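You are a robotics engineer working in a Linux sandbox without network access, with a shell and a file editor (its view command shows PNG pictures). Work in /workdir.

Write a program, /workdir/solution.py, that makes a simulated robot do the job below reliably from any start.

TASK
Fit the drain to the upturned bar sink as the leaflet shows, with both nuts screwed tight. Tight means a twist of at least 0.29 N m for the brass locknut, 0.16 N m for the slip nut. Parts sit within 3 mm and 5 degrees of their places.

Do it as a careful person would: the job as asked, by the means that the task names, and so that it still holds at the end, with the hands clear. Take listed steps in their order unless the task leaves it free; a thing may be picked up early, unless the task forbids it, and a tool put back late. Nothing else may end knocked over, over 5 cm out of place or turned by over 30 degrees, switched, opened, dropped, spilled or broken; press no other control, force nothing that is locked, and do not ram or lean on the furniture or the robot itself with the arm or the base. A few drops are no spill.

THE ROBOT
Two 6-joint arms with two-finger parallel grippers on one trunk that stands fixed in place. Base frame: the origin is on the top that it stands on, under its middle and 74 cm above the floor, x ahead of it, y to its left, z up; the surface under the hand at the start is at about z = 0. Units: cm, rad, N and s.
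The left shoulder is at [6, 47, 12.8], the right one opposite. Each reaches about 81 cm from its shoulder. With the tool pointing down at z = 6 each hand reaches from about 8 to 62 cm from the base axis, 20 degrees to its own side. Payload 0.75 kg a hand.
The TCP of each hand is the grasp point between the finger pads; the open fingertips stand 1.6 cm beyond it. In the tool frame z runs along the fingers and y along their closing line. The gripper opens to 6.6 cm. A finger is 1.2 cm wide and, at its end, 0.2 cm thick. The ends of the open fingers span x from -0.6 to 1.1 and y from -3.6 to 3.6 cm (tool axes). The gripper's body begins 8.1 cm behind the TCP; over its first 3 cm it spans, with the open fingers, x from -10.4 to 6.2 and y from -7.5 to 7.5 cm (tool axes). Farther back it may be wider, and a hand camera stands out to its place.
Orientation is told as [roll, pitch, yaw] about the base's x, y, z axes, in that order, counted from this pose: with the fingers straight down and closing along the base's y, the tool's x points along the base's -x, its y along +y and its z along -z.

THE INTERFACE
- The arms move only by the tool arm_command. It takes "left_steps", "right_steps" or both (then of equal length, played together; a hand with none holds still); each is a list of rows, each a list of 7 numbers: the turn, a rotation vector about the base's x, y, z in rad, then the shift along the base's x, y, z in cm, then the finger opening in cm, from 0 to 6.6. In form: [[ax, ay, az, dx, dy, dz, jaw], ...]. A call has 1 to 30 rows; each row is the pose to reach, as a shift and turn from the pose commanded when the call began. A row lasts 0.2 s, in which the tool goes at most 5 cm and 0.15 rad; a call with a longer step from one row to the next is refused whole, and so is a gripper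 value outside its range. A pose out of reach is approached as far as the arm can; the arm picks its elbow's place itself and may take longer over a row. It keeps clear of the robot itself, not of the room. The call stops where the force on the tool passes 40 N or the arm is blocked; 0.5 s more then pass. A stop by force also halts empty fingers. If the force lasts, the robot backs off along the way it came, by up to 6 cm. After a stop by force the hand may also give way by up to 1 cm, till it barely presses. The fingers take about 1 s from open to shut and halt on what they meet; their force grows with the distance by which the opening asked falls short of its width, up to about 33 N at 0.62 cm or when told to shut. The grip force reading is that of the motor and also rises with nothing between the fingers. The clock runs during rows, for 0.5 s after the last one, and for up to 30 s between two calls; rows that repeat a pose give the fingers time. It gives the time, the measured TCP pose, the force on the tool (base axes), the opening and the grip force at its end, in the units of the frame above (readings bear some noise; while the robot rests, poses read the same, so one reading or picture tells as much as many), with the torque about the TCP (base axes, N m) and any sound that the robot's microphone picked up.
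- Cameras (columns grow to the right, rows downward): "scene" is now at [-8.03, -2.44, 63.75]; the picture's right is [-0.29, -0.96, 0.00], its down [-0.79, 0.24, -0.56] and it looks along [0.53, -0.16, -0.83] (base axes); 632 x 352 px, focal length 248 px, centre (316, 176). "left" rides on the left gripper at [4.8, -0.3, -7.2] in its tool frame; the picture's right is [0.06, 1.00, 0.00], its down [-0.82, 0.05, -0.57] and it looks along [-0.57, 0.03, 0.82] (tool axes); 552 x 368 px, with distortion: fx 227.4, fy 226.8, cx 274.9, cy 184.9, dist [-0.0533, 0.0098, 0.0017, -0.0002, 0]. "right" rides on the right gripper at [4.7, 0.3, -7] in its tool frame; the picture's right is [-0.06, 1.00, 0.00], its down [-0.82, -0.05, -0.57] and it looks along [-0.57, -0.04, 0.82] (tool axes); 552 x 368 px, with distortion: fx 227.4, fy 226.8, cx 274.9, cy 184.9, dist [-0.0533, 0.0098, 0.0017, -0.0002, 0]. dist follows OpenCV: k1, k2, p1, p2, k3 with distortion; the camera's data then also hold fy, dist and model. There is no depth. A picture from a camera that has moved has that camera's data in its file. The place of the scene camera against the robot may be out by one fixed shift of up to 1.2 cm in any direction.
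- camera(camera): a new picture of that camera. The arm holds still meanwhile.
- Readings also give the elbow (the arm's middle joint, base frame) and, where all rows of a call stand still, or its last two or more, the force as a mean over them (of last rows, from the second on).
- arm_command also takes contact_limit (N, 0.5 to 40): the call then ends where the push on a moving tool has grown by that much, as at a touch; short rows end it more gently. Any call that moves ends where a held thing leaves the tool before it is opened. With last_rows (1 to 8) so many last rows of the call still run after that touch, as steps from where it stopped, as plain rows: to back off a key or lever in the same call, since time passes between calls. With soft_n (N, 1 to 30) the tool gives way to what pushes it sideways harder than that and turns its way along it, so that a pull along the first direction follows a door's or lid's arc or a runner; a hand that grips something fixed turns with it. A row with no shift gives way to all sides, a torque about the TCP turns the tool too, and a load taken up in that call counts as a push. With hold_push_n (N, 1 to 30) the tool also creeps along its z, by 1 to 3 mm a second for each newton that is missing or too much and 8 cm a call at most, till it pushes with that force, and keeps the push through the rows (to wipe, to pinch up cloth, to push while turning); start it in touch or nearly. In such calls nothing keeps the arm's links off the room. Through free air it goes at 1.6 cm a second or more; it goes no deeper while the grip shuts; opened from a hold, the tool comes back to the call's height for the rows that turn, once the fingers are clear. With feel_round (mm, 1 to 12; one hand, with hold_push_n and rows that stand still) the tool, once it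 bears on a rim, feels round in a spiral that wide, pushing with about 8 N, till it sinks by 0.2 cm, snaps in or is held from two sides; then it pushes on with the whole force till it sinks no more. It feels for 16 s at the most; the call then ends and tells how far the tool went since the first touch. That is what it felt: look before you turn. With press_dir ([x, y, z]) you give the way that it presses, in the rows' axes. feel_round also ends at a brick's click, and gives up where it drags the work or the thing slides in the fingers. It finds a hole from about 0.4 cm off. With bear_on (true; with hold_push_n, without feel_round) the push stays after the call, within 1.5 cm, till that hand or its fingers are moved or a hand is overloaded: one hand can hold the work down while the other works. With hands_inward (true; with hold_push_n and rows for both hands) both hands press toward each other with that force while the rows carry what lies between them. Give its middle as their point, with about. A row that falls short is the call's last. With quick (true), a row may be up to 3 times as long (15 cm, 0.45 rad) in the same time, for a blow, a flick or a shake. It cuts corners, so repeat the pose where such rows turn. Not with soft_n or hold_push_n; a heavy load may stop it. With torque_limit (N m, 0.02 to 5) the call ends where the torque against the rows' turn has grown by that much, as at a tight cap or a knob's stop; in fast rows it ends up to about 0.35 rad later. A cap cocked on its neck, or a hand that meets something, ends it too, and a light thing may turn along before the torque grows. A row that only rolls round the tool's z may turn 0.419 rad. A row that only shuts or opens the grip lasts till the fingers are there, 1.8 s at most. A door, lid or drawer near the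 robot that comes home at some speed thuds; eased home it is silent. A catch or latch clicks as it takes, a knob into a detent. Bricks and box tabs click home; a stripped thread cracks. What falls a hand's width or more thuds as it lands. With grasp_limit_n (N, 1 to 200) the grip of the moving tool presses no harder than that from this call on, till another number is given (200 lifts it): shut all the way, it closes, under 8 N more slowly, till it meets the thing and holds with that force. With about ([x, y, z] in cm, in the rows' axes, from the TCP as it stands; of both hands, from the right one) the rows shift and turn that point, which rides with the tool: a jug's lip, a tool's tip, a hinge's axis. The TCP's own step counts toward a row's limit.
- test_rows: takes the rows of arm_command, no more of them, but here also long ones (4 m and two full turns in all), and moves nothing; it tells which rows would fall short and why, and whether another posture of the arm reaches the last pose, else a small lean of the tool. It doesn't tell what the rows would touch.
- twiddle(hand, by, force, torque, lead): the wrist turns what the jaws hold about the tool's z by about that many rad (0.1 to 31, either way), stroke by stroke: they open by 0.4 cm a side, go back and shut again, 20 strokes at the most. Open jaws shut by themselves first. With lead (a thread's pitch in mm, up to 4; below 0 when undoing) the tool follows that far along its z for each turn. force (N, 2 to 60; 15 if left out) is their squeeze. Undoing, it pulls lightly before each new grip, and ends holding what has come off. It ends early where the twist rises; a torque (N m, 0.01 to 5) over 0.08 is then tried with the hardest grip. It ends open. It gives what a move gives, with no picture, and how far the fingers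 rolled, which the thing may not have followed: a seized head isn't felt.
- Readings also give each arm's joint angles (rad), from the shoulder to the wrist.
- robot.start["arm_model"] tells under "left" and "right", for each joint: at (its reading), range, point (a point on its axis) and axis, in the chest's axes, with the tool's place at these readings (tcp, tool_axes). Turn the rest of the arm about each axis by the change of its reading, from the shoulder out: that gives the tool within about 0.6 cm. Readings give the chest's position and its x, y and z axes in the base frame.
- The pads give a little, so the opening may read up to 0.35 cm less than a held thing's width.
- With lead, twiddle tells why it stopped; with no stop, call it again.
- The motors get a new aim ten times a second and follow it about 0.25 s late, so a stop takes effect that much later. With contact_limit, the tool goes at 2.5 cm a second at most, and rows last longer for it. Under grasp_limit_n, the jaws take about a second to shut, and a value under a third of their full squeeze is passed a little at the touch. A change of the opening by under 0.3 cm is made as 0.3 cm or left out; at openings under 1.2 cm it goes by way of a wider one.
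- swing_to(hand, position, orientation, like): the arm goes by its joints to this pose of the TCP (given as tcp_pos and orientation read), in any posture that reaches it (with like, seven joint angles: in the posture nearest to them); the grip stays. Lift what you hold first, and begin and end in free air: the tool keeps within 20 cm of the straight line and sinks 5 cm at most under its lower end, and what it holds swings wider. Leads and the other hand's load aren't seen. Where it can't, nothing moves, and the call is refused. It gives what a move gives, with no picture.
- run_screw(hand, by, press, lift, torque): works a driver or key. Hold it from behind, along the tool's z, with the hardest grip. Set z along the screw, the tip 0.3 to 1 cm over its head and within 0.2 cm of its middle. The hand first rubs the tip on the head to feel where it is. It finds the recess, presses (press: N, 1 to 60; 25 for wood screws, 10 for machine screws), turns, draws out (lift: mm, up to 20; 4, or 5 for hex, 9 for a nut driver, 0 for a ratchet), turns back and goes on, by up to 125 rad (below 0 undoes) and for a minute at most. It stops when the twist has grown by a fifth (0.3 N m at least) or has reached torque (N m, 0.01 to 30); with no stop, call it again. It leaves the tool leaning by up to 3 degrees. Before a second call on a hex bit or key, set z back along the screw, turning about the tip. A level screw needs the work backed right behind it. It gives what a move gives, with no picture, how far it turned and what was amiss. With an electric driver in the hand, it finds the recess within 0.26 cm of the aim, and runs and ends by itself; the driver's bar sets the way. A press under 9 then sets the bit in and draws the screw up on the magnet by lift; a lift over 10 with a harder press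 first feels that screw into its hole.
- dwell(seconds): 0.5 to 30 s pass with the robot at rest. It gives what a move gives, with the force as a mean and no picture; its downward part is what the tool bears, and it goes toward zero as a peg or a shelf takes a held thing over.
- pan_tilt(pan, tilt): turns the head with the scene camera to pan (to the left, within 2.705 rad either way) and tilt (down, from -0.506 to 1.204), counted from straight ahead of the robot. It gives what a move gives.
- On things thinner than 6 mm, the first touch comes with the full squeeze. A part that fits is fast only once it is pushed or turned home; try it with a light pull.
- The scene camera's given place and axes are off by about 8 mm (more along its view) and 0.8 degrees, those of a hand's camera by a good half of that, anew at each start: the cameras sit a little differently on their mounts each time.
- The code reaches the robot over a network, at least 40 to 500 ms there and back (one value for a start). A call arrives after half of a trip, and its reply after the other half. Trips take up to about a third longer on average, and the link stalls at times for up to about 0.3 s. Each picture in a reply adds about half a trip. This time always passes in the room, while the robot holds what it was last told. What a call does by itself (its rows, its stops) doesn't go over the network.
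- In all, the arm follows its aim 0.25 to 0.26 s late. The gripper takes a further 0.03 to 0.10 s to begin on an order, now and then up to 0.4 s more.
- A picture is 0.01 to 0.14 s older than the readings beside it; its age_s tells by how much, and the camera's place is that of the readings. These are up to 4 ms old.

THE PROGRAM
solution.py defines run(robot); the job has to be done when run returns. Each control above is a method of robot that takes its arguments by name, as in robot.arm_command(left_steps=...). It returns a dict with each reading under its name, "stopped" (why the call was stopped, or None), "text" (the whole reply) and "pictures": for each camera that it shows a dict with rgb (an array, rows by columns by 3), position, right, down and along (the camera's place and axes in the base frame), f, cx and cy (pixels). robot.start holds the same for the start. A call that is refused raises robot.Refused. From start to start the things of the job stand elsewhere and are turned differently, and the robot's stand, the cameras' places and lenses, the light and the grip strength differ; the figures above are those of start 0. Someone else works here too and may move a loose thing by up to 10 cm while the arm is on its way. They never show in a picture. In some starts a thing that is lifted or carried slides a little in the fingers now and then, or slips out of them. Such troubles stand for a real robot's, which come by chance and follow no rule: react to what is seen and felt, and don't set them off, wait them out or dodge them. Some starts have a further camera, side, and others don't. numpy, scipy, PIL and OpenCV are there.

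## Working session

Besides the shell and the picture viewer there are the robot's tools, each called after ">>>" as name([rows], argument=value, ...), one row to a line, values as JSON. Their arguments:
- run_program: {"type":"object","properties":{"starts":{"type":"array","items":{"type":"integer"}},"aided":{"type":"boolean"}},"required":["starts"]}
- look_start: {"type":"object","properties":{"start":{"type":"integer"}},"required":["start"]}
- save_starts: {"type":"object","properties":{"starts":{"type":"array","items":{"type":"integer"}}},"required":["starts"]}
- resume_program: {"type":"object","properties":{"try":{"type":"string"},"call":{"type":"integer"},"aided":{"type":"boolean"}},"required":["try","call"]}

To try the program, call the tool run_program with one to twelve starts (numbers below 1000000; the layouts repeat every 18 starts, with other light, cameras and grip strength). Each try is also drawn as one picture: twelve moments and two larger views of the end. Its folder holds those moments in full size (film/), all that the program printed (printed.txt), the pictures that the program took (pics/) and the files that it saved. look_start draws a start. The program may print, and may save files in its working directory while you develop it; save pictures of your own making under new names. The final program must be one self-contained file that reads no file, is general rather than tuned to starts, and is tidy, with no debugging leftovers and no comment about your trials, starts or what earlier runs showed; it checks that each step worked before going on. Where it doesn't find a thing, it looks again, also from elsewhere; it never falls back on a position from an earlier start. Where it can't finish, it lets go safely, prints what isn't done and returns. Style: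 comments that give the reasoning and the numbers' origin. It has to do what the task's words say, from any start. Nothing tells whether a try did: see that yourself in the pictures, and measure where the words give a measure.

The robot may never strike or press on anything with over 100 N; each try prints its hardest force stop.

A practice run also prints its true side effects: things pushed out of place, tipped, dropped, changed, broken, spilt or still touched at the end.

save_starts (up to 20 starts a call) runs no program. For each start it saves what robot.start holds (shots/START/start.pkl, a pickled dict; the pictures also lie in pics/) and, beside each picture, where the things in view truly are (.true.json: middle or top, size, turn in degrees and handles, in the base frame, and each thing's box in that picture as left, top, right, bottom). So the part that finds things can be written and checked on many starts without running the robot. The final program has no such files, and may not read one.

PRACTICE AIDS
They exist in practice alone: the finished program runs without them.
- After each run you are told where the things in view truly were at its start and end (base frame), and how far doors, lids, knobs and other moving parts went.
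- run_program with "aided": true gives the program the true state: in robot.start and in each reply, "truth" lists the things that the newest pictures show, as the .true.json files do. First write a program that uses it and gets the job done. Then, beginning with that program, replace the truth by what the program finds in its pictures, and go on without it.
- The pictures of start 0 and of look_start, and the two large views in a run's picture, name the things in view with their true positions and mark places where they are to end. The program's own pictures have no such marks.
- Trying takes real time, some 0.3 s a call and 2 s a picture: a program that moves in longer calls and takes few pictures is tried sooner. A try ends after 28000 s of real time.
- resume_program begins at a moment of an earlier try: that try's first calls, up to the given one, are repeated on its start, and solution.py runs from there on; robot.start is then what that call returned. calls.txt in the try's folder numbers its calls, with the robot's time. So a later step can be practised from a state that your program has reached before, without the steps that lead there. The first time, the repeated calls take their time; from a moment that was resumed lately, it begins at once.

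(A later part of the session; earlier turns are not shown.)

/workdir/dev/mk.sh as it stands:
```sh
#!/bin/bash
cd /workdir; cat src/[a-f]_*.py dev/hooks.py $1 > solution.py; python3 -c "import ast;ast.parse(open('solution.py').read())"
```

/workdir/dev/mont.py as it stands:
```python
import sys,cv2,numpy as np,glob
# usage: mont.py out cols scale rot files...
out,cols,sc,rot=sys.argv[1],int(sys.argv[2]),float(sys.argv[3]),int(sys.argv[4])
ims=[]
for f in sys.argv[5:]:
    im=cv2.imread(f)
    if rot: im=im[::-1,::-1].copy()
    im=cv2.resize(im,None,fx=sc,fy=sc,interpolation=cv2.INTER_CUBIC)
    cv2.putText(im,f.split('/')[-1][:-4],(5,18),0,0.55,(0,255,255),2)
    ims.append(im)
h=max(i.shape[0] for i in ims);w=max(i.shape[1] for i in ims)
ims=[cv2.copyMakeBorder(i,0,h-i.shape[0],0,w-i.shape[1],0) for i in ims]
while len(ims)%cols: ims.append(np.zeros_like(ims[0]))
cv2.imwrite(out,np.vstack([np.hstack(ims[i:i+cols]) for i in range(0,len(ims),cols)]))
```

```bash
cd /workdir && for s in 145 150 152 154 158; do echo "=== $s"; grep -B7 -A1 "MISHAP.*\(slipped\|seemed\|astride\)" runs/029_start$s/log.txt | cut -c1-170; done
```

```text
=== 145
  [c290 1100s] plan sealing washer [ 11.796 -21.974   0.007] right 0.1 -0.175 5.5 0.0
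  [c300 1121s] confirm sealing washer (np.float64(0.84), np.float64(1.0), array([ 0.008, -0.013, -0.019,  0.002, -0.003]))
  [c308 1133s] grip sealing washer [ 0.002 -0.007  0.021] 4.0 8.2
      truth c309 sealing washer [11.8, -22.2, 5.3] 0
  [c310 1138s] held [ 0.037 -0.007 -0.02   0.004 -0.002] 0.962
      truth c311 sealing washer [8.6, -24.5, 0.8] 180
  [c311 1142s] STOPPED arm_command stopped in row 6 (right hand): the held thing left the tool; the commanded pose is now the measured one t: 554.3 | left_tcp_pos: [31.17
  [c311 1142s] MISHAP the sealing washer slipped out of the fingers
  [c314 1148s] aim right [  0.705  -2.949 -11.729  -0.689   0.779   0.498] [  5.137   9.453 -12.69    2.606   3.649   5.616] [-4.14  -2.738  0.893  0.8   -2.636 -3.073]
--
  [c347 1266s] seat sealing washer (array([ 0.063,  0.032, -0.016]), np.float64(0.0045680004934437225), np.float64(0.8831168831168831), True)
  [c347 1266s] CHECKPOINT 5
  [c347 1267s] cost 0.12
  [c347 1267s] plan tailpiece [ 45.086 -35.7     0.008] right 0.2 0.349 5.2 0.0
  [c357 1288s] confirm tailpiece (np.float64(0.81), np.float64(1.0), array([ 0.015,  0.013, -0.031,  0.002, -0.006]))
  [c362 1299s] grip tailpiece [-0.132  0.028 -0.004] 3.67 12.5
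  [c363 1304s] STOPPED arm_command stopped in row 9 (right hand): the held thing left the tool; the commanded pose is now the measured one t: 660.6 | left_tcp_pos: [31.17
  [c364 1306s] MISHAP the tailpiece slipped out of the fingers
  [c367 1313s] aim right [ -0.441   3.106 -25.778  -0.336   3.655  -4.404] [  6.772  13.763 -15.885   0.769   8.109   3.782] [-0.516 -1.403  3.852  0.857 -3.63  -1.419]
--
  [c397 1411s] plan slip nut [24.17  45.274 -0.002] left 0.3 -1.92 6.6 0.0
  [c408 1435s] confirm slip nut (np.float64(0.95), np.float64(1.0), array([ 0.006, -0.031, -0.001, -0.011,  0.002]))
  [c411 1440s] grip slip nut [-0.035 -0.041 -0.084] 5.27 12.6
      truth c412 slip nut [24.2, 45.3, 5.4] 0
  [c413 1444s] held [ 0.126 -0.005 -0.112  0.004 -0.003] 0.846
      truth c414 slip nut [39.9, 36.6, 2.7] 90
  [c414 1449s] STOPPED arm_command stopped in row 11 (left hand): the held thing left the tool; the commanded pose is now the measured one t: 767.7 | left_tcp_pos: [24.32
  [c414 1449s] MISHAP the slip nut slipped out of the fingers
  [c417 1454s] aim left [ -4.745  -3.182 -10.431   0.48   -0.469  -2.507] [-0.065  6.346 -6.781  4.934  1.212  1.756] [-0.408 -0.985 -0.832 -3.671 -0.671 -4.381]
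--
  [c436 1526s] grip slip nut [-0.014 -0.24   0.132] 5.2 16.2
      truth c437 slip nut [39.9, 35.7, 7.8] 90
  [c438 1534s] held not seen
  [c438 1534s] stopover 8.035 [30.   41.2   2.65] 1.57 0.43
      truth c439 slip nut [30.8, 42.0, 20.9] 96
      truth c440 slip nut [33.1, 36.5, 0.8] 0
  [c440 1551s] STOPPED arm_command stopped in row 5 (left hand): the held thing left the tool; the commanded pose is now the measured one t: 845.4 | left_tcp_pos: [30.79,
  [c440 1551s] MISHAP the slip nut slipped out of the fingers
  [c443 1557s] aim left [ -2.87    2.195 -13.474   3.364  -5.815  -1.746] [ 4.368  8.183 -8.765  4.567  2.411  6.558] [-1.661 -0.506 -2.505  1.796  0.06  -3.897]
=== 150
  [c123 595s] seat friction ring (array([-0.013,  0.171,  0.136]), np.float64(0.01700491913108941), np.float64(0.8014705882352942), True)
  [c123 595s] CHECKPOINT 2
  [c123 596s] cost 0.17
  [c123 596s] plan pressure cup [ 50.442 -14.339  -0.016] right 0.2 0.698 6.6 0.0
  [c130 615s] confirm pressure cup (np.float64(0.98), np.float64(0.95), array([-0.035,  0.025, -0.027,  0.003, -0.001]))
  [c132 619s] grip pressure cup [ 0.03  -0.076 -0.027] 5.58 21.4
  [c133 623s] STOPPED arm_command stopped in row 6 (right hand): the held thing left the tool; the commanded pose is now the measured one t: 244.7 | left_tcp_pos: [29.81,
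  [c134 624s] MISHAP the pressure cup slipped out of the fingers
  [c137 630s] aim right [ -2.684  30.971 -97.129   3.996  39.619   1.918] [ 3.092  9.223 -1.609  1.362 -2.615  1.044] [-0.54  -0.442 -2.437 -0.51   0.039  1.313]
--
  [c141 675s] spot pressure cup [(0.62, array([ 50.3, -14.2,   2.9]), 0.01), (0.61, array([ 50.3, -14.2,   2.9]), 0.01), (0.08, array([ 50.8, -14.7,   2.5]), 2.12), (0.07
  [c141 683s] identify [(0.84, 0.01, array([ 50.3, -14.2,   2.9]), True), (0.85, 0.01, array([ 50.3, -14.2,   2.9]), True), None, None, None, None]
  [c141 685s] cost 0.171
  [c141 685s] plan pressure cup [ 50.282 -14.247  -0.   ] right 0.2 0.698 6.6 0.0
  [c151 714s] confirm pressure cup (np.float64(0.99), np.float64(0.95), array([ 0.001,  0.011, -0.019,  0.003, -0.001]))
  [c157 724s] grip pressure cup [0.089 0.073 0.201] 5.56 22.0
  [c158 727s] STOPPED arm_command stopped in row 5 (right hand): the held thing left the tool; the commanded pose is now the measured one t: 307.1 | left_tcp_pos: [29.82,
  [c159 729s] MISHAP the pressure cup slipped out of the fingers
  [c162 736s] aim right [ -1.808  29.393 -95.178   4.437  39.218   3.906] [  5.425  20.529 -20.362   1.432   8.17    8.86 ] [-1.245 -1.334  1.427  0.356 -2.684 -1.3  ]
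=== 152
  [c65 425s] locknut [  8.247 -32.566   0.001] 6
  [c65 425s] CHECKPOINT 0
  [c65 433s] cost 1.256
  [c65 433s] plan rubber gasket [21.852 27.816  1.581] left 0.1 0.175 2.6 0.0
  [c70 453s] confirm rubber gasket (np.float64(0.78), np.float64(0.62), array([ 0.004, -0.003,  0.006,  0.006, -0.004]))
  [c74 460s] grip rubber gasket [ 0.185 -0.082  0.161] 0.99 13.0
  [c75 463s] STOPPED arm_command stopped in row 6 (left hand): the held thing left the tool; the commanded pose is now the measured one t: 161.4 | left_tcp_pos: [22.74, 2
  [c76 465s] MISHAP the rubber gasket slipped out of the fingers
  [c79 471s] aim left [ -0.908   1.794 -16.268  -0.564  -2.307  -0.06 ] [  4.974   9.485 -10.8     1.886   3.727   6.241] [ 1.278 -0.369 -1.254  0.038 -0.317 -0.646]
--
  [c90 518s] confirm rubber gasket (np.float64(0.79), np.float64(0.61), array([-0.002,  0.014,  0.035,  0.006, -0.003]))
  [c96 529s] grip rubber gasket [ 0.094  0.02  -0.029] 0.99 14.3
      truth c97 rubber gasket [22.0, 27.2, 6.0] 1
  [c98 534s] held [ 0.127 -0.007 -0.046  0.011 -0.006] 0.752
      truth c99 rubber gasket [33.7, 25.5, 1.7] 165
      truth c99 friction ring [37.5, 28.2, 1.7] 0
  [c99 544s] STOPPED arm_command stopped in row 19 (left hand): the held thing left the tool; the commanded pose is now the measured one t: 214.8 | left_tcp_pos: [23.84, 
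  [c99 544s] MISHAP the rubber gasket slipped out of the fingers
  [c102 551s] aim left [ -0.569  -7.745 -14.498  -0.78    7.646   0.376] [ 3.594 10.195 -7.099  3.332  0.479  3.935] [ 0.584  0.104 -1.316  1.404  0.329 -1.535]
--
  [c148 714s] let go? -3.4 [ 0.005  0.016 -0.211] 0.01
      truth c149 rubber gasket [27.5, 0.1, 11.4] 180
  [c152 726s] seat rubber gasket (array([ 0.065,  0.081, -0.043]), np.float64(0.007960474586703535), np.float64(0.90625), True)
  [c152 726s] CHECKPOINT 1
  [c152 733s] cost 1.258
  [c152 733s] plan friction ring [36.793 27.833  1.62 ] left 0.1 -0.0 2.6 0.0
  [c154 748s] ends [(np.float64(0.7437246138070851), array([-0.008,  0.008,  1.   ]))]
  [c154 748s] MISHAP the friction ring does not lie as it seemed to
  [c154 751s] cost 0.4
--
  [c428 1514s] let go? 0.1 [-0.041 -0.064 -0.133] 0.002
  [c432 1524s] seat slip nut (array([0.017, 0.059, 0.122]), np.float64(0.004967794285459999), np.float64(0.7959183673469388), True)
  [c432 1524s] CHECKPOINT 7
  [c432 1524s] screw left 0.0 0.415
  [c438 1538s] in [-0.069 -0.083 -0.12 ]
  [c442 1543s] in [ 0.173  0.004 -0.114]
  [c446 1548s] in [-0.068  0.064  0.454]
  [c449 1554s] MISHAP the fingers did not get astride the slip nut
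  [c449 1554s] screw left 0.0 0.416
=== 154
  [c331 1202s] cost 0.344
  [c331 1202s] plan tailpiece [ 41.919 -45.453   0.004] right 0.3 -0.0 5.2 0.0
  [c341 1220s] confirm tailpiece (np.float64(0.81), np.float64(1.0), array([ 0.003,  0.037, -0.115,  0.001, -0.01 ]))
  [c345 1228s] grip tailpiece [-0.069 -0.049 -0.018] 3.71 13.2
      truth c346 flanged tailpiece [42.2, -46.5, 4.4] 14
  [c346 1233s] STOPPED arm_command stopped in row 10 (right hand): the held thing left the tool; the commanded pose is now the measured one t: 608.0 | left_tcp_pos: [31.1
      truth c347 flanged tailpiece [42.1, -45.6, 4.1] 2
  [c347 1234s] MISHAP the tailpiece slipped out of the fingers
  [c350 1241s] aim right [ -3.666  -0.919 -16.061   4.343  -1.247  -6.192] [  3.675   9.508 -13.202   2.781   4.995   4.03 ] [ 0.654  2.18  -4.066 -1.31  -1.593  2.67 ]
=== 158
  [c164 707s] seat pressure cup (array([ 0.06 ,  0.043, -0.042]), np.float64(0.010870362820788515), np.float64(0.9365853658536586), True)
  [c164 707s] CHECKPOINT 3
  [c164 708s] cost 0.25
  [c164 708s] plan locknut [ 23.561 -24.56   -0.012] right 0.1 0.698 6.6 0.0
  [c169 722s] confirm locknut (np.float64(0.86), np.float64(1.0), array([ 0.026,  0.015,  0.016, -0.001, -0.001]))
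  [c171 726s] grip locknut [-0.012  0.069  0.012] 5.78 18.0
  [c172 730s] STOPPED arm_command stopped in row 6 (right hand): the held thing left the tool; the commanded pose is now the measured one t: 307.6 | left_tcp_pos: [31.6, 
  [c173 732s] MISHAP the locknut slipped out of the fingers
  [c176 738s] aim right [ -0.986   3.827 -15.544  -0.416  -4.498   0.981] [  5.902  10.61  -10.812   2.728   4.423   6.882] [-1.455 -5.638  1.775 -0.637 -0.189 -0.632]
--
  [c327 1196s] identify [(0.77, 0.01, array([ 33.9, -49.8,   4. ]), True), (0.64, 3.11, array([ 33.8, -49.8,   4. ]), True), (0.77, 0.01, array([ 33.9, -49.8,   4. ]), Tr
  [c327 1196s] MISHAP the tailpiece is not where it was
  [c327 1197s] cost 0.251
  [c327 1197s] plan tailpiece [ 33.914 -49.826   0.002] right 0.2 -0.175 5.2 0.0
  [c332 1214s] confirm tailpiece (np.float64(0.81), np.float64(1.0), array([-0.011,  0.028, -0.067, -0.002, -0.009]))
  [c336 1222s] grip tailpiece [-0.212  0.07  -0.164] 3.72 13.8
  [c337 1226s] STOPPED arm_command stopped in row 10 (right hand): the held thing left the tool; the commanded pose is now the measured one t: 605.4 | left_tcp_pos: [31.6
  [c338 1228s] MISHAP the tailpiece slipped out of the fingers
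  [c341 1234s] aim right [ -2.286   0.948 -13.816   1.939  -3.082  -1.239] [ 7.866  7.311 -8.244  1.201  3.044  7.647] [-2.209  2.65  -1.79   2.189 -1.242 -4.19 ]
```

```bash
cd /workdir && grep -n -B12 -A3 "held not seen" runs/029_start145/log.txt | cut -c1-200; C=$(grep "held not seen" runs/029_start145/log.txt | sed 's/.*\[c\([0-9]*\) .*/\1/'); F=""; for c in $C; do F="$F runs/029_start145/dbg_$c.jpg"; done; python3 dev/mont.py tmp/ns145.png 2 0.7 0 $F
```

```text
42-  [c90 497s] held [ 0.005  0.003 -0.004  0.001 -0.004] 0.851
43-  [c90 497s] let go? -3.4 [-0.015 -0.008  0.086] 0.004
44-      truth c91 rubber gasket [22.6, 0.0, 11.4] 0
45-  [c94 509s] seat rubber gasket (array([ 0.156,  0.009, -0.019]), np.float64(0.003197970534061285), np.float64(0.8384615384615385), True)
46-  [c94 509s] CHECKPOINT 1
47-  [c94 513s] cost 1.249
48-  [c94 513s] plan friction ring [31.814 27.531  1.624] left 0.1 -0.0 2.6 0.0
49-  [c99 530s] confirm friction ring (np.float64(0.74), np.float64(0.5), array([-0.028,  0.05 , -0.08 ,  0.002,  0.009]))
50-  [c103 537s] grip friction ring [-0.101  0.029 -0.17 ] 1.12 11.2
51-      truth c104 friction ring [31.5, 27.7, 4.8] 12
52-  [c105 543s] held [ 0.575  0.012 -0.207 -0.003 -0.   ] 0.58
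53-      truth c106 friction ring [23.1, -0.4, 20.1] 15
54:  [c107 560s] held not seen
55-  [c107 560s] axis [22.318  0.051 19.994] True
56-      truth c109 friction ring [22.7, -0.3, 19.4] 15
57-  [c112 576s] over [-0.011 -0.015 -0.028]
--
271-  [c417 1454s] aim left [ -4.745  -3.182 -10.431   0.48   -0.469  -2.507] [-0.065  6.346 -6.781  4.934  1.212  1.756] [-0.408 -0.985 -0.832 -3.671 -0.671 -4.381]
272-  [c419 1461s] spot slip nut [(0.11, array([13.7, 11.5,  1.5]), 1.54), (0.08, array([43.9, 45.2,  5.9]), 1.55), (0.07, array([16.4, 15.7,  6.4]), 1.52), (0.07, array([39.4, 35.1,  5.9]), 1.61)]
273-  [c422 1477s] spot slip nut [(0.36, array([43.5, 34.4, 11.7]), 1.52), (0.17, array([43.5, 44.9, 12. ]), 1.56), (0.08, array([43.2, 34.4, 11.3]), 1.56), (0.07, array([42.1, 43.6,  6.9]), 1.48)]
274-  [c424 1493s] spot slip nut [(0.31, array([39.7, 36.7,  2.4]), 1.6), (0.27, array([39.7, 36.5,  2.2]), 1.56), (0.22, array([39.7, 36.6,  2. ]), 1.55), (0.2, array([39.7, 36.5,  2.6]), 1.58)]
275-  [c424 1494s] identify [(0.58, 1.58, array([39.7, 36.5,  2.6]), True), (0.7, 1.56, array([39.8, 36.4,  1.9]), np.False_), (0.55, 1.56, array([39.7, 36.5,  2.1]), True), (0.59, 1.58, array([39.7, 
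276-  [c424 1496s] detour? inf 16.51
277-  [c424 1496s] plan slip nut [38.944 36.406  2.335] left 2.0 -0.698 6.6 1.579
278-  [c426 1511s] ends [(np.float64(0.5619740413557349), array([ 0.996,  0.088, -0.007])), (np.float64(0.3430322584007307), array([-0.996, -0.007,  0.086]))]
279-  [c429 1516s] confirm slip nut (np.float64(0.7), np.float64(1.0), array([ 0.038, -0.067,  0.097,  0.001, -0.001]))
280-      truth c436 slip nut [40.0, 35.6, 2.9] 90
281-  [c436 1526s] grip slip nut [-0.014 -0.24   0.132] 5.2 16.2
282-      truth c437 slip nut [39.9, 35.7, 7.8] 90
283:  [c438 1534s] held not seen
284-  [c438 1534s] stopover 8.035 [30.   41.2   2.65] 1.57 0.43
285-      truth c439 slip nut [30.8, 42.0, 20.9] 96
286-      truth c440 slip nut [33.1, 36.5, 0.8] 0
```

View /workdir/tmp/ns145.png

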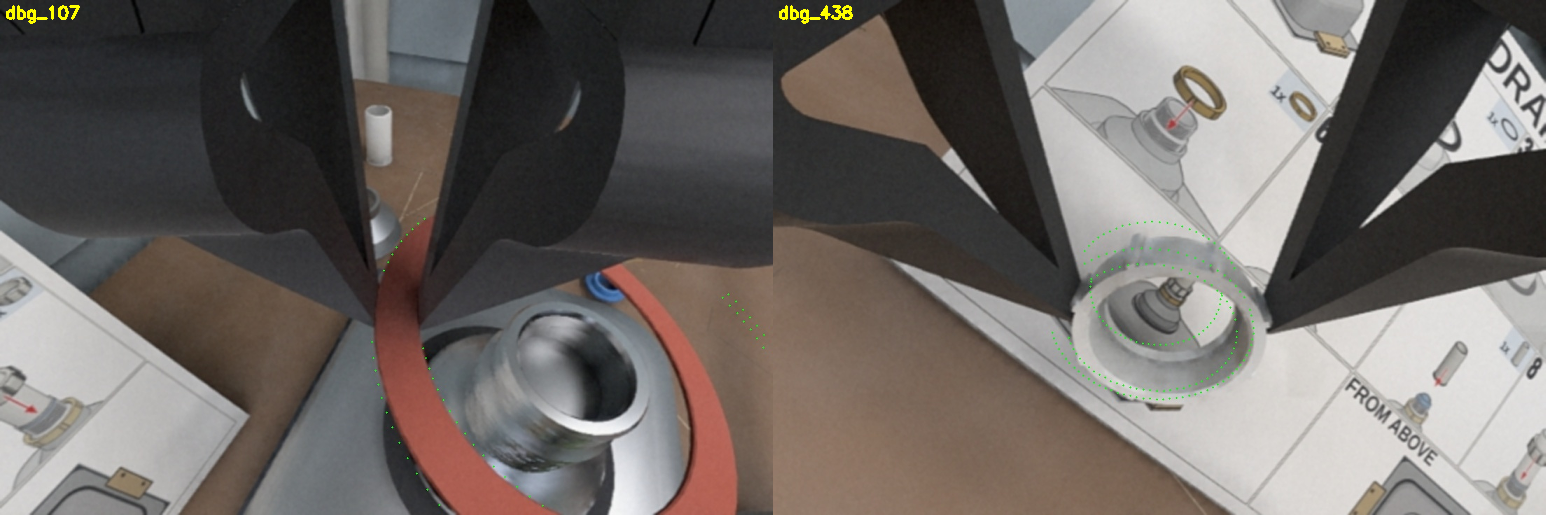

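```bash
cd /workdir && sed -n 50,82p runs/029_start145/log.txt | cut -c1-170; echo; echo "ring tilts above 4 degrees while held, in the logged batches:"; grep -E "truth c[0-9]+ (friction ring|rubber gasket) \[.*\] ([5-9]|[1-9][0-9])$" runs/02[1389]_start*/log.txt | grep -v "028_start145" | cut -c1-120
```

```text
  [c103 537s] grip friction ring [-0.101  0.029 -0.17 ] 1.12 11.2
      truth c104 friction ring [31.5, 27.7, 4.8] 12
  [c105 543s] held [ 0.575  0.012 -0.207 -0.003 -0.   ] 0.58
      truth c106 friction ring [23.1, -0.4, 20.1] 15
  [c107 560s] held not seen
  [c107 560s] axis [22.318  0.051 19.994] True
      truth c109 friction ring [22.7, -0.3, 19.4] 15
  [c112 576s] over [-0.011 -0.015 -0.028]
  [c113 578s] held [-0.012  0.018  0.093  0.    -0.009] 0.596
      truth c114 friction ring [22.7, -0.3, 18.4] 15
  [c114 581s] down -0.2 [ 0.024 -0.019 -0.06 ] [ 0.7 -1.5  1.3]
  [c115 583s] down -1.0 [-0.013 -0.067  0.029] [ 1.9 -5.8  1.1]
      truth c116 friction ring [22.7, -0.3, 16.9] 15
  [c116 586s] down -1.8 [-0.018 -0.005  0.01 ] [ 2.7 -5.2  1.6]
  [c117 588s] down -2.6 [ 0.005 -0.044  0.23 ] [ 2.5 -4.4  1.2]
      truth c118 friction ring [22.7, -0.2, 15.0] 15
  [c119 593s] down -3.4 [-0.07   0.038  0.13 ] [-3.   5.6 -1.5]
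  [c120 595s] held [ 0.03   0.007 -0.022  0.005  0.008] 0.65
  [c120 595s] let go? -3.4 [-0.077  0.062  0.169] 0.009
      truth c121 friction ring [22.5, 0.1, 11.7] 0
  [c124 606s] seat friction ring (array([0.004, 0.142, 0.081]), np.float64(0.008853540881021563), np.float64(0.9632352941176471), True)
  [c124 606s] CHECKPOINT 2
  [c124 607s] cost 0.12
  [c124 607s] plan pressure cup [ 40.814 -19.624  -0.009] right 0.2 0.698 6.6 0.0
  [c130 625s] confirm pressure cup (np.float64(0.98), np.float64(0.96), array([ 0.035,  0.008, -0.014,  0.002, -0.002]))
  [c134 633s] grip pressure cup [0.074 0.109 0.012] 5.6 18.6
      truth c135 pressure cup [40.7, -19.9, 6.9] 0
  [c136 639s] held [ 0.088 -0.004 -0.034 -0.001 -0.002] 0.942
      truth c137 pressure cup [15.0, 2.6, 24.8] 0
  [c138 651s] held [-0.    -0.001  0.006 -0.     0.   ] 0.904
  [c138 651s] axis [22.326 -0.034 19.996] True
      truth c139 pressure cup [22.5, 0.0, 24.1] 0
      truth c140 pressure cup [22.5, 0.1, 23.1] 0

ring tilts above 4 degrees while held, in the logged batches:
runs/021_start79/log.txt:      truth c76 rubber gasket [18.8, 32.1, 2.0] 18
runs/021_start79/log.txt:      truth c77 rubber gasket [18.6, 32.0, 1.1] 9
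runs/021_start79/log.txt:      truth c102 rubber gasket [19.4, 33.1, 3.3] 32
runs/021_start79/log.txt:      truth c104 rubber gasket [26.7, 10.1, 21.4] 35
runs/021_start79/log.txt:      truth c105 rubber gasket [26.9, 9.7, 18.8] 35
runs/021_start79/log.txt:      truth c108 rubber gasket [26.6, 9.7, 18.0] 36
runs/021_start79/log.txt:      truth c114 rubber gasket [26.8, 10.0, 16.5] 29
runs/021_start79/log.txt:      truth c116 rubber gasket [27.1, 10.0, 15.7] 23
runs/021_start79/log.txt:      truth c117 rubber gasket [27.2, 10.2, 15.2] 20
runs/029_start145/log.txt:      truth c104 friction ring [31.5, 27.7, 4.8] 12
runs/029_start145/log.txt:      truth c106 friction ring [23.1, -0.4, 20.1] 15
runs/029_start145/log.txt:      truth c109 friction ring [22.7, -0.3, 19.4] 15
runs/029_start145/log.txt:      truth c114 friction ring [22.7, -0.3, 18.4] 15
runs/029_start145/log.txt:      truth c116 friction ring [22.7, -0.3, 16.9] 15
runs/029_start145/log.txt:      truth c118 friction ring [22.7, -0.2, 15.0] 15
```

```bash
cd /workdir && cat dev/r5.py; for r in 022 024; do echo "== $r"; for d in runs/${r}_start*; do echo "$d: $(tail -n 2 $d/printed.txt | tr '\n' '|' | cut -c1-200)"; done; done
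```

```text
def take(job,task):
    def step():
        if job.load and not job.load.pinched: job.lose()
        if not job.load:
            if task.shape not in job.world.things: job.hunt(task.shape,job.last_seen[task.shape])
            job.pick(CUP_BY_FLANGE if task.shape is CUP and tilt(job.world.things[CUP].frame)>2.6 else task)
        if job.planner(job.load.task).delivery(job.load.arm,job.load.held)[0]==np.inf:
            job.set_down(); raise Mishap('set down for a better grasp')
    persist(step)
def fling(job,task,rng):
    L=job.load; arm=L.arm; k=int(rng.integers(3,17)); rows=arm.rows; where=[None]
    def bad(path):
        R=rows(path)
        for r in R[k:]: r[6]=min(task.width+1.6,OPEN)
        where[0]=(arm.tool_at(path[min(k,len(path)-1)])@L.held)[:3,3]
        return R[:k+2]
    cost,yaw=job.planner(task).delivery(arm,L.held)
    hover=tool_for(L.held,job.strainer+Z*(task.entry+HOVER),yaw); aside=0 if task.by_wall else task.shape.radius+2.5
    goal=max((moved(hover,hover[:3,1]*side*aside) for side in (-1,1)),key=arm.ease)
    def cut(path,finer=True):
        arm.command(bad(path[:30])); arm.aim=arm.aim_for(path[min(k+1,len(path)-1,29)]) if arm.sure else arm.aim; return True
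    for o in job.arms:
        if o is not arm: job.park(o)
    if not arm.sure: return None
    arm.play=cut
    try: job.fly(arm,goal)
    except Mishap: pass
    finally: del arm.play
    arm.set_jaw(OPEN); job.lose(); job.robot.dwell(seconds=3)
    return k,where[0]
def tru(sh):
    t=[v for k,v in ROBOT[0].truth.items() if sh.name in k]; return t and (t[0]['centre'],t[0]['tilt'])
def run(robot):
    job=begin(robot); rng=np.random.default_rng(int(abs(robot.start['left_tcp_pos'][0])*1000))
    job.prepare(); report(job); save(job,'0'); dead=set(); n=0
    for i in list(rng.permutation(7))+list(rng.permutation([2,3,5,6])):
        task=TASKS[i]; sh=task.shape
        if sh in dead: continue
        try:
            take(job,task)
            r=fling(job,task,rng)
            if r is None: job.set_down(); continue
            try: persist(job.hunt,sh,job.last_seen[sh])
            finally:
                m=job.world.things.get(sh); n+=1
                note('DROP',sh.name,r[0],'from',r[1].round(0),'true',tru(sh),'seen',m and (carry(m.frame,Z*sh.top/2).round(1),round(np.degrees(tilt(m.frame)))),'sink',job.strainer.round(0)); save(job,'d%d'%n)
            take(job,task); note('RETAKEN',sh.name,tru(sh),np.degrees(tilt(job.load.frame)))
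            job.set_down()
        except Exception as t:
            note('FAILED',sh.name,repr(t))
            if not (isinstance(t,Mishap) and 'slipped' in str(t)): dead.add(sh)
            if not isinstance(t,Trouble): log(traceback.format_exc())
            if job.load: job.load.arm.set_jaw(OPEN); job.lose()
    job.finish()
== 022
runs/022_start101: Going at it again: the fingers did not get down to the sealing washer.|Going at it again: the pressure cup slipped out of the fingers.|
runs/022_start103: Going at it again: the slip nut is not where it was.|Going at it again: the slip nut is not where it was.|
runs/022_start90: Going at it again: the tailpiece lies the other way round.|Going at it again: the friction ring slipped out of the fingers.|
runs/022_start91: Going at it again: the friction ring is not where it was.|Going at it again: the friction ring is not where it was.|
runs/022_start92: Going at it again: the slip nut is not where it was.|Going at it again: the pressure cup slipped out of the fingers.|
runs/022_start93: Going at it again: the rubber gasket is not where it was.|Going at it again: the friction ring is not where it was.|
runs/022_start94: Going at it again: the slip nut is not where it was.|Going at it again: the friction ring is not where it was.|
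runs/022_start95: Going at it again: the tailpiece is not where it was.|Going at it again: the tailpiece lies the other way round.|
runs/022_start96: Going at it again: the rubber gasket is not where it was.|
runs/022_start97: Going at it again: the pressure cup is not where it was.|Going at it again: the friction ring slipped out of the fingers.|
runs/022_start98: Going at it again: the rubber gasket is not where it was.|Going at it again: the rubber gasket is not where it was.|
runs/022_start99: Going at it again: the tailpiece lies the other way round.|Going at it again: the rubber gasket is not where it was.|
== 024
runs/024_start114: Going at it again: the fingers did not get down to the pressure cup.|Going at it again: the pressure cup is not where it was.|
runs/024_start115: Going at it again: the left arm was stopped on its way.|Going at it again: the slip nut is not where it was.|
runs/024_start116: Going at it again: set down for a better grasp.|Going at it again: the tailpiece does not lie as it seemed to.|
runs/024_start117: Going at it again: set down for a better grasp.|Going at it again: set down for a better grasp.|
runs/024_start118: Going at it again: the slip nut is not where it was.|Going at it again: the pressure cup slipped out of the fingers.|
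runs/024_start119: Going at it again: the sealing washer is not where it was.|Going at it again: the tailpiece does not lie as it seemed to.|
runs/024_start120: 
runs/024_start121: Going at it again: the sealing washer is not where it was.|Going at it again: the tailpiece slipped out of the fingers.|
runs/024_start122: Going at it again: the tailpiece does not lie as it seemed to.|Going at it again: the fingers did not get down to the tailpiece.|
runs/024_start123: Going at it again: the slip nut does not lie as it seemed to.|Going at it again: the tailpiece is not where it was.|
runs/024_start124: Going at it again: the slip nut does not lie as it seemed to.|Going at it again: the slip nut is not where it was.|
runs/024_start125: Going at it again: the fingers did not get down to the pressure cup.|Going at it again: the pressure cup is not where it was.|
```

```bash
cd /workdir && echo "024: drops $(cat runs/024_start*/log.txt | grep -c '] DROP') retaken $(cat runs/024_start*/log.txt | grep -c '] RETAKEN') failed $(cat runs/024_start*/log.txt | grep -c '] FAILED')"; grep -h "] FAILED" runs/024_start*/log.txt | cut -c1-150; for d in runs/024_start*; do tail -n 1 $d/log.txt | cut -c1-20; done | tr '\n' ' '; dev/mk.sh dev/r5.py
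```

```text
024: drops 123 retaken 111 failed 25
  [c429 1575s] FAILED slip nut Trouble('there is no way to set the slip nut down')
  [c116 729s] FAILED tailpiece Trouble('no hand can take the tailpiece where it lies')
  [c298 1628s] FAILED locknut Trouble('the left arm was stopped on its way, and 15 goes have not helped')
  [c429 2204s] FAILED pressure cup Mishap('the pressure cup slipped out of the fingers')
  [c472 2355s] FAILED slip nut Trouble('there is no way to set the slip nut down')
  [c357 1304s] FAILED slip nut Trouble('no hand can take the slip nut where it lies')
  [c748 2495s] FAILED slip nut Trouble('set down for a better grasp, and 15 goes have not helped')
  [c263 893s] FAILED sealing washer Mishap('the sealing washer slipped out of the fingers')
  [c462 1709s] FAILED pressure cup Mishap('the pressure cup slipped out of the fingers')
  [c115 545s] FAILED locknut Trouble('no hand can take the locknut where it lies')
  [c287 1203s] FAILED friction ring Mishap('the friction ring slipped out of the fingers')
  [c295 1085s] FAILED sealing washer Trouble('there is no way to set the sealing washer down')
  [c356 1341s] FAILED tailpiece Trouble('no hand can take the tailpiece where it lies')
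  [c163 649s] FAILED slip nut Trouble('there is no way to set the slip nut down')
  [c439 1699s] FAILED tailpiece Trouble('the fingers did not get down to the tailpiece, and 15 goes have not helped')
  [c128 494s] FAILED sealing washer Mishap('the sealing washer slipped out of the fingers')
  [c230 789s] FAILED locknut Mishap('the locknut slipped out of the fingers')
  [c308 1070s] FAILED pressure cup Mishap('the pressure cup slipped out of the fingers')
  [c426 1502s] FAILED slip nut Trouble('no hand can take the slip nut where it lies')
  [c503 1774s] FAILED pressure cup Mishap('the pressure cup slipped out of the fingers')
  [c112 640s] FAILED tailpiece Trouble('no hand can take the tailpiece where it lies')
  [c374 2050s] FAILED pressure cup Trouble('the pressure cup is nowhere to be seen')
  [c677 3015s] FAILED slip nut Trouble('no hand can take the slip nut where it lies')
  [c539 2310s] FAILED locknut Trouble('no hand can take the locknut where it lies')
  [c745 3246s] FAILED pressure cup Trouble('the pressure cup is nowhere to be seen')
      truth c657 pre   [c512 2513s] aim r       truth c464 pre   [c748 2495s] FAILE       truth c571 sli       truth c398 fla       truth c447 bra       truth c462 pre       truth c610 sli       truth c555 bra       truth c703 bra   [c745 3246s] FAILE 
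```

>>> run_program(starts=[159,160,161,162,163,164,165,166,167,168,169,170], aided=true)

```text
start 159: the program ran to its end; ended at 1703 s after 611 calls; force stops 0; side effects: drain cup was dropped, not set down; drain locknut was dropped, not set down; picture: runs/030_start159/film.png
truly, at the start (base frame, cm): rubber gasket middle [27.0, 32.5, 1.8], turned -90.0 degrees; friction ring middle [42.0, 32.5, 1.7], turned -90.0 degrees; pressure cup middle [50.7, -20.1, 2.6], turned -32.0 degrees; sealing washer middle [54.1, -31.9, 0.8], turned -22.0 degrees; flanged tailpiece middle [29.8, -17.6, 4.0], turned 155.0 degrees; brass locknut middle [33.5, -33.1, 0.6], turned 175.0 degrees; slip nut middle [32.3, 50.1, 0.8], turned -117.0 degrees; drain leaflet middle [59.3, 21.2, 13.3], turned -91.0 degrees
truly, at the end (base frame, cm): rubber gasket middle [25.6, 54.2, 0.2], turned 131.0 degrees; friction ring middle [11.5, 26.5, 0.1], turned 145.0 degrees; pressure cup middle [11.5, -17.7, 2.6], turned 173.0 degrees; sealing washer middle [25.5, -21.7, 0.8], turned 161.0 degrees; flanged tailpiece middle [37.6, -17.4, 4.0], turned 139.0 degrees; brass locknut middle [41.7, -25.6, 0.6], turned 91.0 degrees; slip nut middle [39.6, 46.4, 2.7], turned -61.0 degrees; drain leaflet middle [59.3, 21.2, 13.3], turned -91.0 degrees
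Going at it again: the pressure cup slipped out of the fingers.
Going at it again: set down for a better grasp.

start 160: the program ran to its end; ended at 1145 s after 529 calls; force stops 0; side effects: drain cup was dropped, not set down; drain locknut was dropped, not set down; picture: runs/030_start160/film.png
truly, at the start (base frame, cm): rubber gasket middle [27.0, 27.5, 1.8], turned -90.0 degrees; friction ring middle [42.0, 27.5, 1.7], turned -90.0 degrees; pressure cup middle [54.0, -4.3, 2.6], turned -156.0 degrees; sealing washer middle [48.0, -26.3, 0.8], turned 101.0 degrees; flanged tailpiece middle [57.3, -20.0, 4.0], turned 80.0 degrees; brass locknut middle [11.7, -23.8, 0.6], turned -34.0 degrees; slip nut middle [27.6, 49.6, 0.8], turned -68.0 degrees; drain leaflet middle [60.6, 35.5, 13.3], turned -93.0 degrees
truly, at the end (base frame, cm): 
Going at it again: the locknut is not where it was.

start 161: the program ran to its end; ended at 1952 s after 678 calls; force stops 0; side effects: drain cup was dropped, not set down; drain locknut was dropped, not set down; picture: runs/030_start161/film.png
truly, at the start (base frame, cm): rubber gasket middle [22.0, 22.5, 1.8], turned -90.0 degrees; friction ring middle [37.0, 22.5, 1.7], turned -90.0 degrees; pressure cup middle [37.4, -30.6, 2.6], turned -21.0 degrees; sealing washer middle [8.6, -34.1, 0.8], turned 171.0 degrees; flanged tailpiece middle [41.4, -50.3, 4.0], turned -39.0 degrees; brass locknut middle [22.4, -44.3, 0.6], turned -73.0 degrees; slip nut middle [30.6, 34.1, 0.8], turned -114.0 degrees; drain leaflet middle [55.7, 18.3, 13.3], turned -90.0 degrees
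truly, at the end (base frame, cm): rubber gasket middle [38.9, 49.8, 0.2], turned 122.0 degrees; friction ring middle [38.7, 37.9, 0.1], turned -42.0 degrees; pressure cup middle [36.3, -36.2, 2.6], turned -175.0 degrees; sealing washer middle [28.4, -54.3, 0.8], turned -99.0 degrees; flanged tailpiece middle [26.0, -11.5, 15.2], turned -178.0 degrees; brass locknut middle [38.2, -50.3, 0.6], turned -161.0 degrees; slip nut middle [24.7, 35.7, 2.7], turned -120.0 degrees; drain leaflet middle [55.7, 18.3, 13.3], turned -90.0 degrees
Going at it again: set down for a better grasp.
Going at it again: the slip nut does not lie as it seemed to.
Going at it again: the tailpiece does not lie as it seemed to.
Going at it again: the tailpiece does not lie as it seemed to.
Going at it again: the tailpiece is not where it was.
Going at it again: set down for a better grasp.
Going at it again: set down for a better grasp.

start 162: the program ran to its end; ended at 1792 s after 599 calls; force stops 0; side effects: drain cup was dropped, not set down; drain locknut was dropped, not set down; picture: runs/030_start162/film.png
truly, at the start (base frame, cm): rubber gasket middle [27.0, 22.5, 1.8], turned -90.0 degrees; friction ring middle [42.0, 22.5, 1.7], turned -90.0 degrees; pressure cup middle [43.6, -35.3, 2.6], turned -83.0 degrees; sealing washer middle [17.9, -35.7, 0.8], turned 71.0 degrees; flanged tailpiece middle [38.9, -48.8, 4.0], turned 68.0 degrees; brass locknut middle [30.1, -33.8, 0.6], turned -110.0 degrees; slip nut middle [34.8, 33.9, 0.8], turned -61.0 degrees
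truly, at the end (base frame, cm): rubber gasket middle [12.3, 16.0, 0.2], turned -34.0 degrees; friction ring middle [30.6, 51.8, 0.1], turned 128.0 degrees; pressure cup middle [37.9, -50.2, 2.6], turned 17.0 degrees; sealing washer middle [15.1, -18.5, 0.8], turned 33.0 degrees; flanged tailpiece middle [30.3, -34.1, 4.0], turned 129.0 degrees; brass locknut middle [39.0, -25.7, 0.6], turned 44.0 degrees; slip nut middle [36.5, 35.8, 0.8], turned -65.0 degrees; drain leaflet middle [61.9, 24.9, 13.3], turned -93.0 degrees
Going at it again: the friction ring does not lie as it seemed to.

start 163: the program ran to its end; ended at 1669 s after 666 calls; force stops 1, the hardest at 51 N; side effects: drain nut on the floor; drain locknut was dropped, not set down; drain cup was dropped, not set down; picture: runs/030_start163/film.png
truly, at the start (base frame, cm): rubber gasket middle [17.0, 27.5, 1.8], turned -90.0 degrees; friction ring middle [32.0, 27.5, 1.7], turned -90.0 degrees; pressure cup middle [40.9, -19.6, 2.6], turned -43.0 degrees; sealing washer middle [11.9, -22.0, 0.8], turned -1.0 degrees; flanged tailpiece middle [45.2, -35.7, 4.0], turned 119.0 degrees; brass locknut middle [23.3, -27.5, 0.6], turned 9.0 degrees; slip nut middle [24.4, 45.3, 0.8], turned 133.0 degrees; drain leaflet middle [50.3, 24.1, 13.3], turned -94.0 degrees
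truly, at the end (base frame, cm): 
Going at it again: the slip nut slipped out of the fingers.
Going at it again: the slip nut slipped out of the fingers.
Going at it again: the slip nut does not lie as it seemed to.
Going at it again: the slip nut does not lie as it seemed to.
Going at it again: set down for a better grasp.
Going at it again: the pressure cup has left its place.
Going at it again: the pressure cup is not where it was.
Going at it again: the right arm was stopped on its way.

start 164: the program ran to its end; ended at 1156 s after 479 calls; force stops 0; side effects: drain cup was dropped, not set down; drain locknut was dropped, not set down; picture: runs/030_start164/film.png
truly, at the start (base frame, cm): rubber gasket middle [17.0, 27.5, 1.8], turned -90.0 degrees; friction ring middle [32.0, 27.5, 1.7], turned -90.0 degrees; pressure cup middle [19.7, -35.9, 2.6], turned 156.0 degrees; sealing washer middle [30.6, -17.2, 0.8], turned -106.0 degrees; flanged tailpiece middle [43.8, -7.3, 4.0], turned 40.0 degrees; brass locknut middle [17.1, -22.8, 0.6], turned 73.0 degrees; slip nut middle [23.7, 40.3, 0.8], turned -77.0 degrees; drain leaflet middle [50.8, 22.9, 13.3], turned -91.0 degrees
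truly, at the end (base frame, cm): rubber gasket middle [23.5, 20.0, 2.1], turned -79.0 degrees; friction ring middle [24.6, 53.9, 0.1], turned -161.0 degrees; pressure cup middle [20.2, -29.9, 2.6], turned 147.0 degrees; sealing washer middle [43.5, -33.5, 0.8], turned -138.0 degrees; flanged tailpiece middle [60.3, -14.9, 2.0], turned 62.0 degrees; brass locknut middle [34.1, -32.0, 0.6], turned -84.0 degrees; slip nut middle [30.5, 40.0, 0.8], turned -123.0 degrees; drain leaflet middle [50.8, 22.9, 13.3], turned -91.0 degrees
Going at it again: the tailpiece does not lie as it seemed to.
Going at it again: the tailpiece is not where it was.

start 165: the program ran to its end; ended at 1845 s after 631 calls; force stops 0; side effects: drain pipe on the floor; drain cup was dropped, not set down; drain locknut was dropped, not set down; picture: runs/030_start165/film.png
truly, at the start (base frame, cm): rubber gasket middle [27.0, 37.5, 1.8], turned -90.0 degrees; friction ring middle [42.0, 37.5, 1.7], turned -90.0 degrees; pressure cup middle [47.4, -21.0, 2.6], turned -122.0 degrees; sealing washer middle [17.7, -14.8, 0.8], turned -131.0 degrees; flanged tailpiece middle [34.1, -16.8, 4.0], turned 153.0 degrees; brass locknut middle [18.7, -24.9, 0.6], turned -167.0 degrees; slip nut middle [26.7, 54.3, 0.8], turned 70.0 degrees; drain leaflet middle [60.5, 35.9, 13.3], turned -86.0 degrees
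truly, at the end (base frame, cm): rubber gasket middle [39.1, 53.7, 0.2], turned 26.0 degrees; friction ring middle [12.8, 25.8, 0.1], turned -34.0 degrees; pressure cup middle [38.7, -43.7, 2.6], turned 52.0 degrees; sealing washer middle [14.8, -16.0, 0.8], turned 29.0 degrees; flanged tailpiece middle [2.6, -10.4, -72.0], turned 96.0 degrees; brass locknut middle [30.7, -26.1, 0.6], turned 144.0 degrees; slip nut middle [25.2, 54.1, 0.8], turned 7.0 degrees; drain leaflet middle [60.5, 35.9, 13.3], turned -86.0 degrees
Going at it again: the tailpiece is not where it was.
Going at it again: the fingers did not get down to the pressure cup.
Going at it again: the slip nut slipped out of the fingers.
Going at it again: the slip nut slipped out of the fingers.
Going at it again: the locknut does not lie as it seemed to.
Going at it again: the locknut slipped out of the fingers.

start 166: the program ran to its end; ended at 1266 s after 541 calls; force stops 0; side effects: drain cup was dropped, not set down; drain locknut was dropped, not set down; picture: runs/030_start166/film.png
truly, at the start (base frame, cm): rubber gasket middle [22.0, 32.5, 1.8], turned -90.0 degrees; friction ring middle [37.0, 32.5, 1.7], turned -90.0 degrees; pressure cup middle [45.0, -19.8, 2.6], turned -42.0 degrees; sealing washer middle [21.5, -28.5, 0.8], turned -119.0 degrees; flanged tailpiece middle [32.5, -28.6, 4.0], turned -166.0 degrees; brass locknut middle [4.1, -10.0, 0.6], turned -54.0 degrees; slip nut middle [27.3, 49.8, 0.8], turned 137.0 degrees; drain leaflet middle [55.9, 39.7, 13.3], turned -90.0 degrees
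truly, at the end (base frame, cm): rubber gasket middle [38.4, 45.8, 0.2], turned 18.0 degrees; friction ring middle [27.2, 27.3, 1.9], turned -88.0 degrees; pressure cup middle [38.0, -46.2, 2.6], turned 72.0 degrees; sealing washer middle [14.1, -22.1, 0.8], turned 81.0 degrees; flanged tailpiece middle [32.1, -24.2, 4.0], turned 78.0 degrees; brass locknut middle [24.0, -34.1, 0.6], turned -59.0 degrees; slip nut middle [26.4, 53.8, 0.8], turned 89.0 degrees; drain leaflet middle [55.9, 39.7, 13.3], turned -90.0 degrees
Going at it again: the pressure cup slipped out of the fingers.

start 167: the program ran to its end; ended at 1406 s after 575 calls; force stops 0; side effects: drain cup was dropped, not set down; drain locknut was dropped, not set down; picture: runs/030_start167/film.png
truly, at the start (base frame, cm): rubber gasket middle [22.0, 22.5, 1.8], turned -90.0 degrees; friction ring middle [37.0, 22.5, 1.7], turned -90.0 degrees; pressure cup middle [47.0, -42.2, 2.6], turned -79.0 degrees; sealing washer middle [29.1, -43.8, 0.8], turned 43.0 degrees; flanged tailpiece middle [47.0, -30.5, 4.0], turned 20.0 degrees; brass locknut middle [3.8, -16.9, 0.6], turned -9.0 degrees; slip nut middle [26.6, 38.7, 0.8], turned -130.0 degrees; drain leaflet middle [55.3, 30.1, 13.3], turned -92.0 degrees
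truly, at the end (base frame, cm): 
Going at it again: set down for a better grasp.
Going at it again: the tailpiece is not where it was.

start 168: the program ran to its end; ended at 1546 s after 581 calls; force stops 0; side effects: drain locknut was dropped, not set down; drain cup was dropped, not set down; picture: runs/030_start168/film.png
truly, at the start (base frame, cm): rubber gasket middle [22.0, 27.5, 1.8], turned -90.0 degrees; friction ring middle [37.0, 27.5, 1.7], turned -90.0 degrees; pressure cup middle [50.2, -13.3, 2.6], turned -147.0 degrees; sealing washer middle [17.3, -23.2, 0.8], turned 18.0 degrees; flanged tailpiece middle [41.2, -39.1, 4.0], turned -134.0 degrees; brass locknut middle [8.4, -31.2, 0.6], turned -169.0 degrees; slip nut middle [32.4, 40.9, 0.8], turned -170.0 degrees; drain leaflet middle [55.8, 27.9, 13.3], turned -86.0 degrees
truly, at the end (base frame, cm): 
Going at it again: the pressure cup is not where it was.
Going at it again: the friction ring does not lie as it seemed to.
Going at it again: the tailpiece does not lie as it seemed to.
Going at it again: the tailpiece does not lie as it seemed to.
Going at it again: the tailpiece does not lie as it seemed to.
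Going at it again: the tailpiece does not lie as it seemed to.
Going at it again: the tailpiece is not where it was.

start 169: the program ran to its end; ended at 2581 s after 761 calls; force stops 0; side effects: drain locknut was dropped, not set down; drain cup was dropped, not set down; picture: runs/030_start169/film.png
truly, at the start (base frame, cm): rubber gasket middle [22.0, 37.5, 1.8], turned -90.0 degrees; friction ring middle [37.0, 37.5, 1.7], turned -90.0 degrees; pressure cup middle [30.4, -20.8, 2.6], turned 50.0 degrees; sealing washer middle [47.2, 2.7, 0.8], turned 31.0 degrees; flanged tailpiece middle [16.9, -12.4, 4.0], turned 7.0 degrees; brass locknut middle [9.7, -25.0, 0.6], turned 50.0 degrees; slip nut middle [35.9, 58.5, 0.8], turned 119.0 degrees; drain leaflet middle [54.5, 34.9, 13.3], turned -89.0 degrees
truly, at the end (base frame, cm): rubber gasket middle [37.8, 44.4, 1.1], turned 147.0 degrees; friction ring middle [36.5, 61.3, 0.1], turned 102.0 degrees; pressure cup middle [38.9, -43.4, 2.6], turned -141.0 degrees; sealing washer middle [16.6, -15.7, 0.8], turned -107.0 degrees; flanged tailpiece middle [26.5, -15.7, 4.0], turned 91.0 degrees; brass locknut middle [28.7, -29.6, 0.6], turned 134.0 degrees; slip nut middle [36.1, 30.4, 0.8], turned 166.0 degrees; drain leaflet middle [54.5, 34.9, 13.3], turned -89.0 degrees
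Going at it again: the rubber gasket slipped out of the fingers.
Going at it again: set down for a better grasp.

start 170: the program ran to its end; ended at 2568 s after 682 calls; force stops 1, the hardest at 41 N; side effects: drain locknut was dropped, not set down; drain cup was dropped, not set down; picture: runs/030_start170/film.png
truly, at the start (base frame, cm): rubber gasket middle [22.0, 27.5, 1.8], turned -90.0 degrees; friction ring middle [37.0, 27.5, 1.7], turned -90.0 degrees; pressure cup middle [39.1, -33.2, 2.6], turned -142.0 degrees; sealing washer middle [2.2, -15.9, 0.8], turned -19.0 degrees; flanged tailpiece middle [40.1, -19.4, 4.0], turned 65.0 degrees; brass locknut middle [8.0, -32.8, 0.6], turned -150.0 degrees; slip nut middle [33.3, 48.8, 0.8], turned -49.0 degrees; drain leaflet middle [57.3, 20.7, 13.3], turned -90.0 degrees
truly, at the end (base frame, cm): rubber gasket middle [25.2, 12.7, 7.0], turned -163.0 degrees; friction ring middle [28.1, 39.6, 0.1], turned -149.0 degrees; pressure cup middle [41.1, -22.9, 6.0], turned -146.0 degrees; sealing washer middle [23.8, -32.2, 0.8], turned 88.0 degrees; flanged tailpiece middle [40.8, -18.6, 4.0], turned 62.0 degrees; brass locknut middle [35.6, -31.0, 0.6], turned -170.0 degrees; slip nut middle [39.0, 53.2, 2.7], turned 148.0 degrees; drain leaflet middle [57.3, 20.7, 13.3], turned -90.0 degrees
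Going at it again: the rubber gasket is not where it was.
Going at it again: set down for a better grasp.
Going at it again: the tailpiece is not where it was.
```

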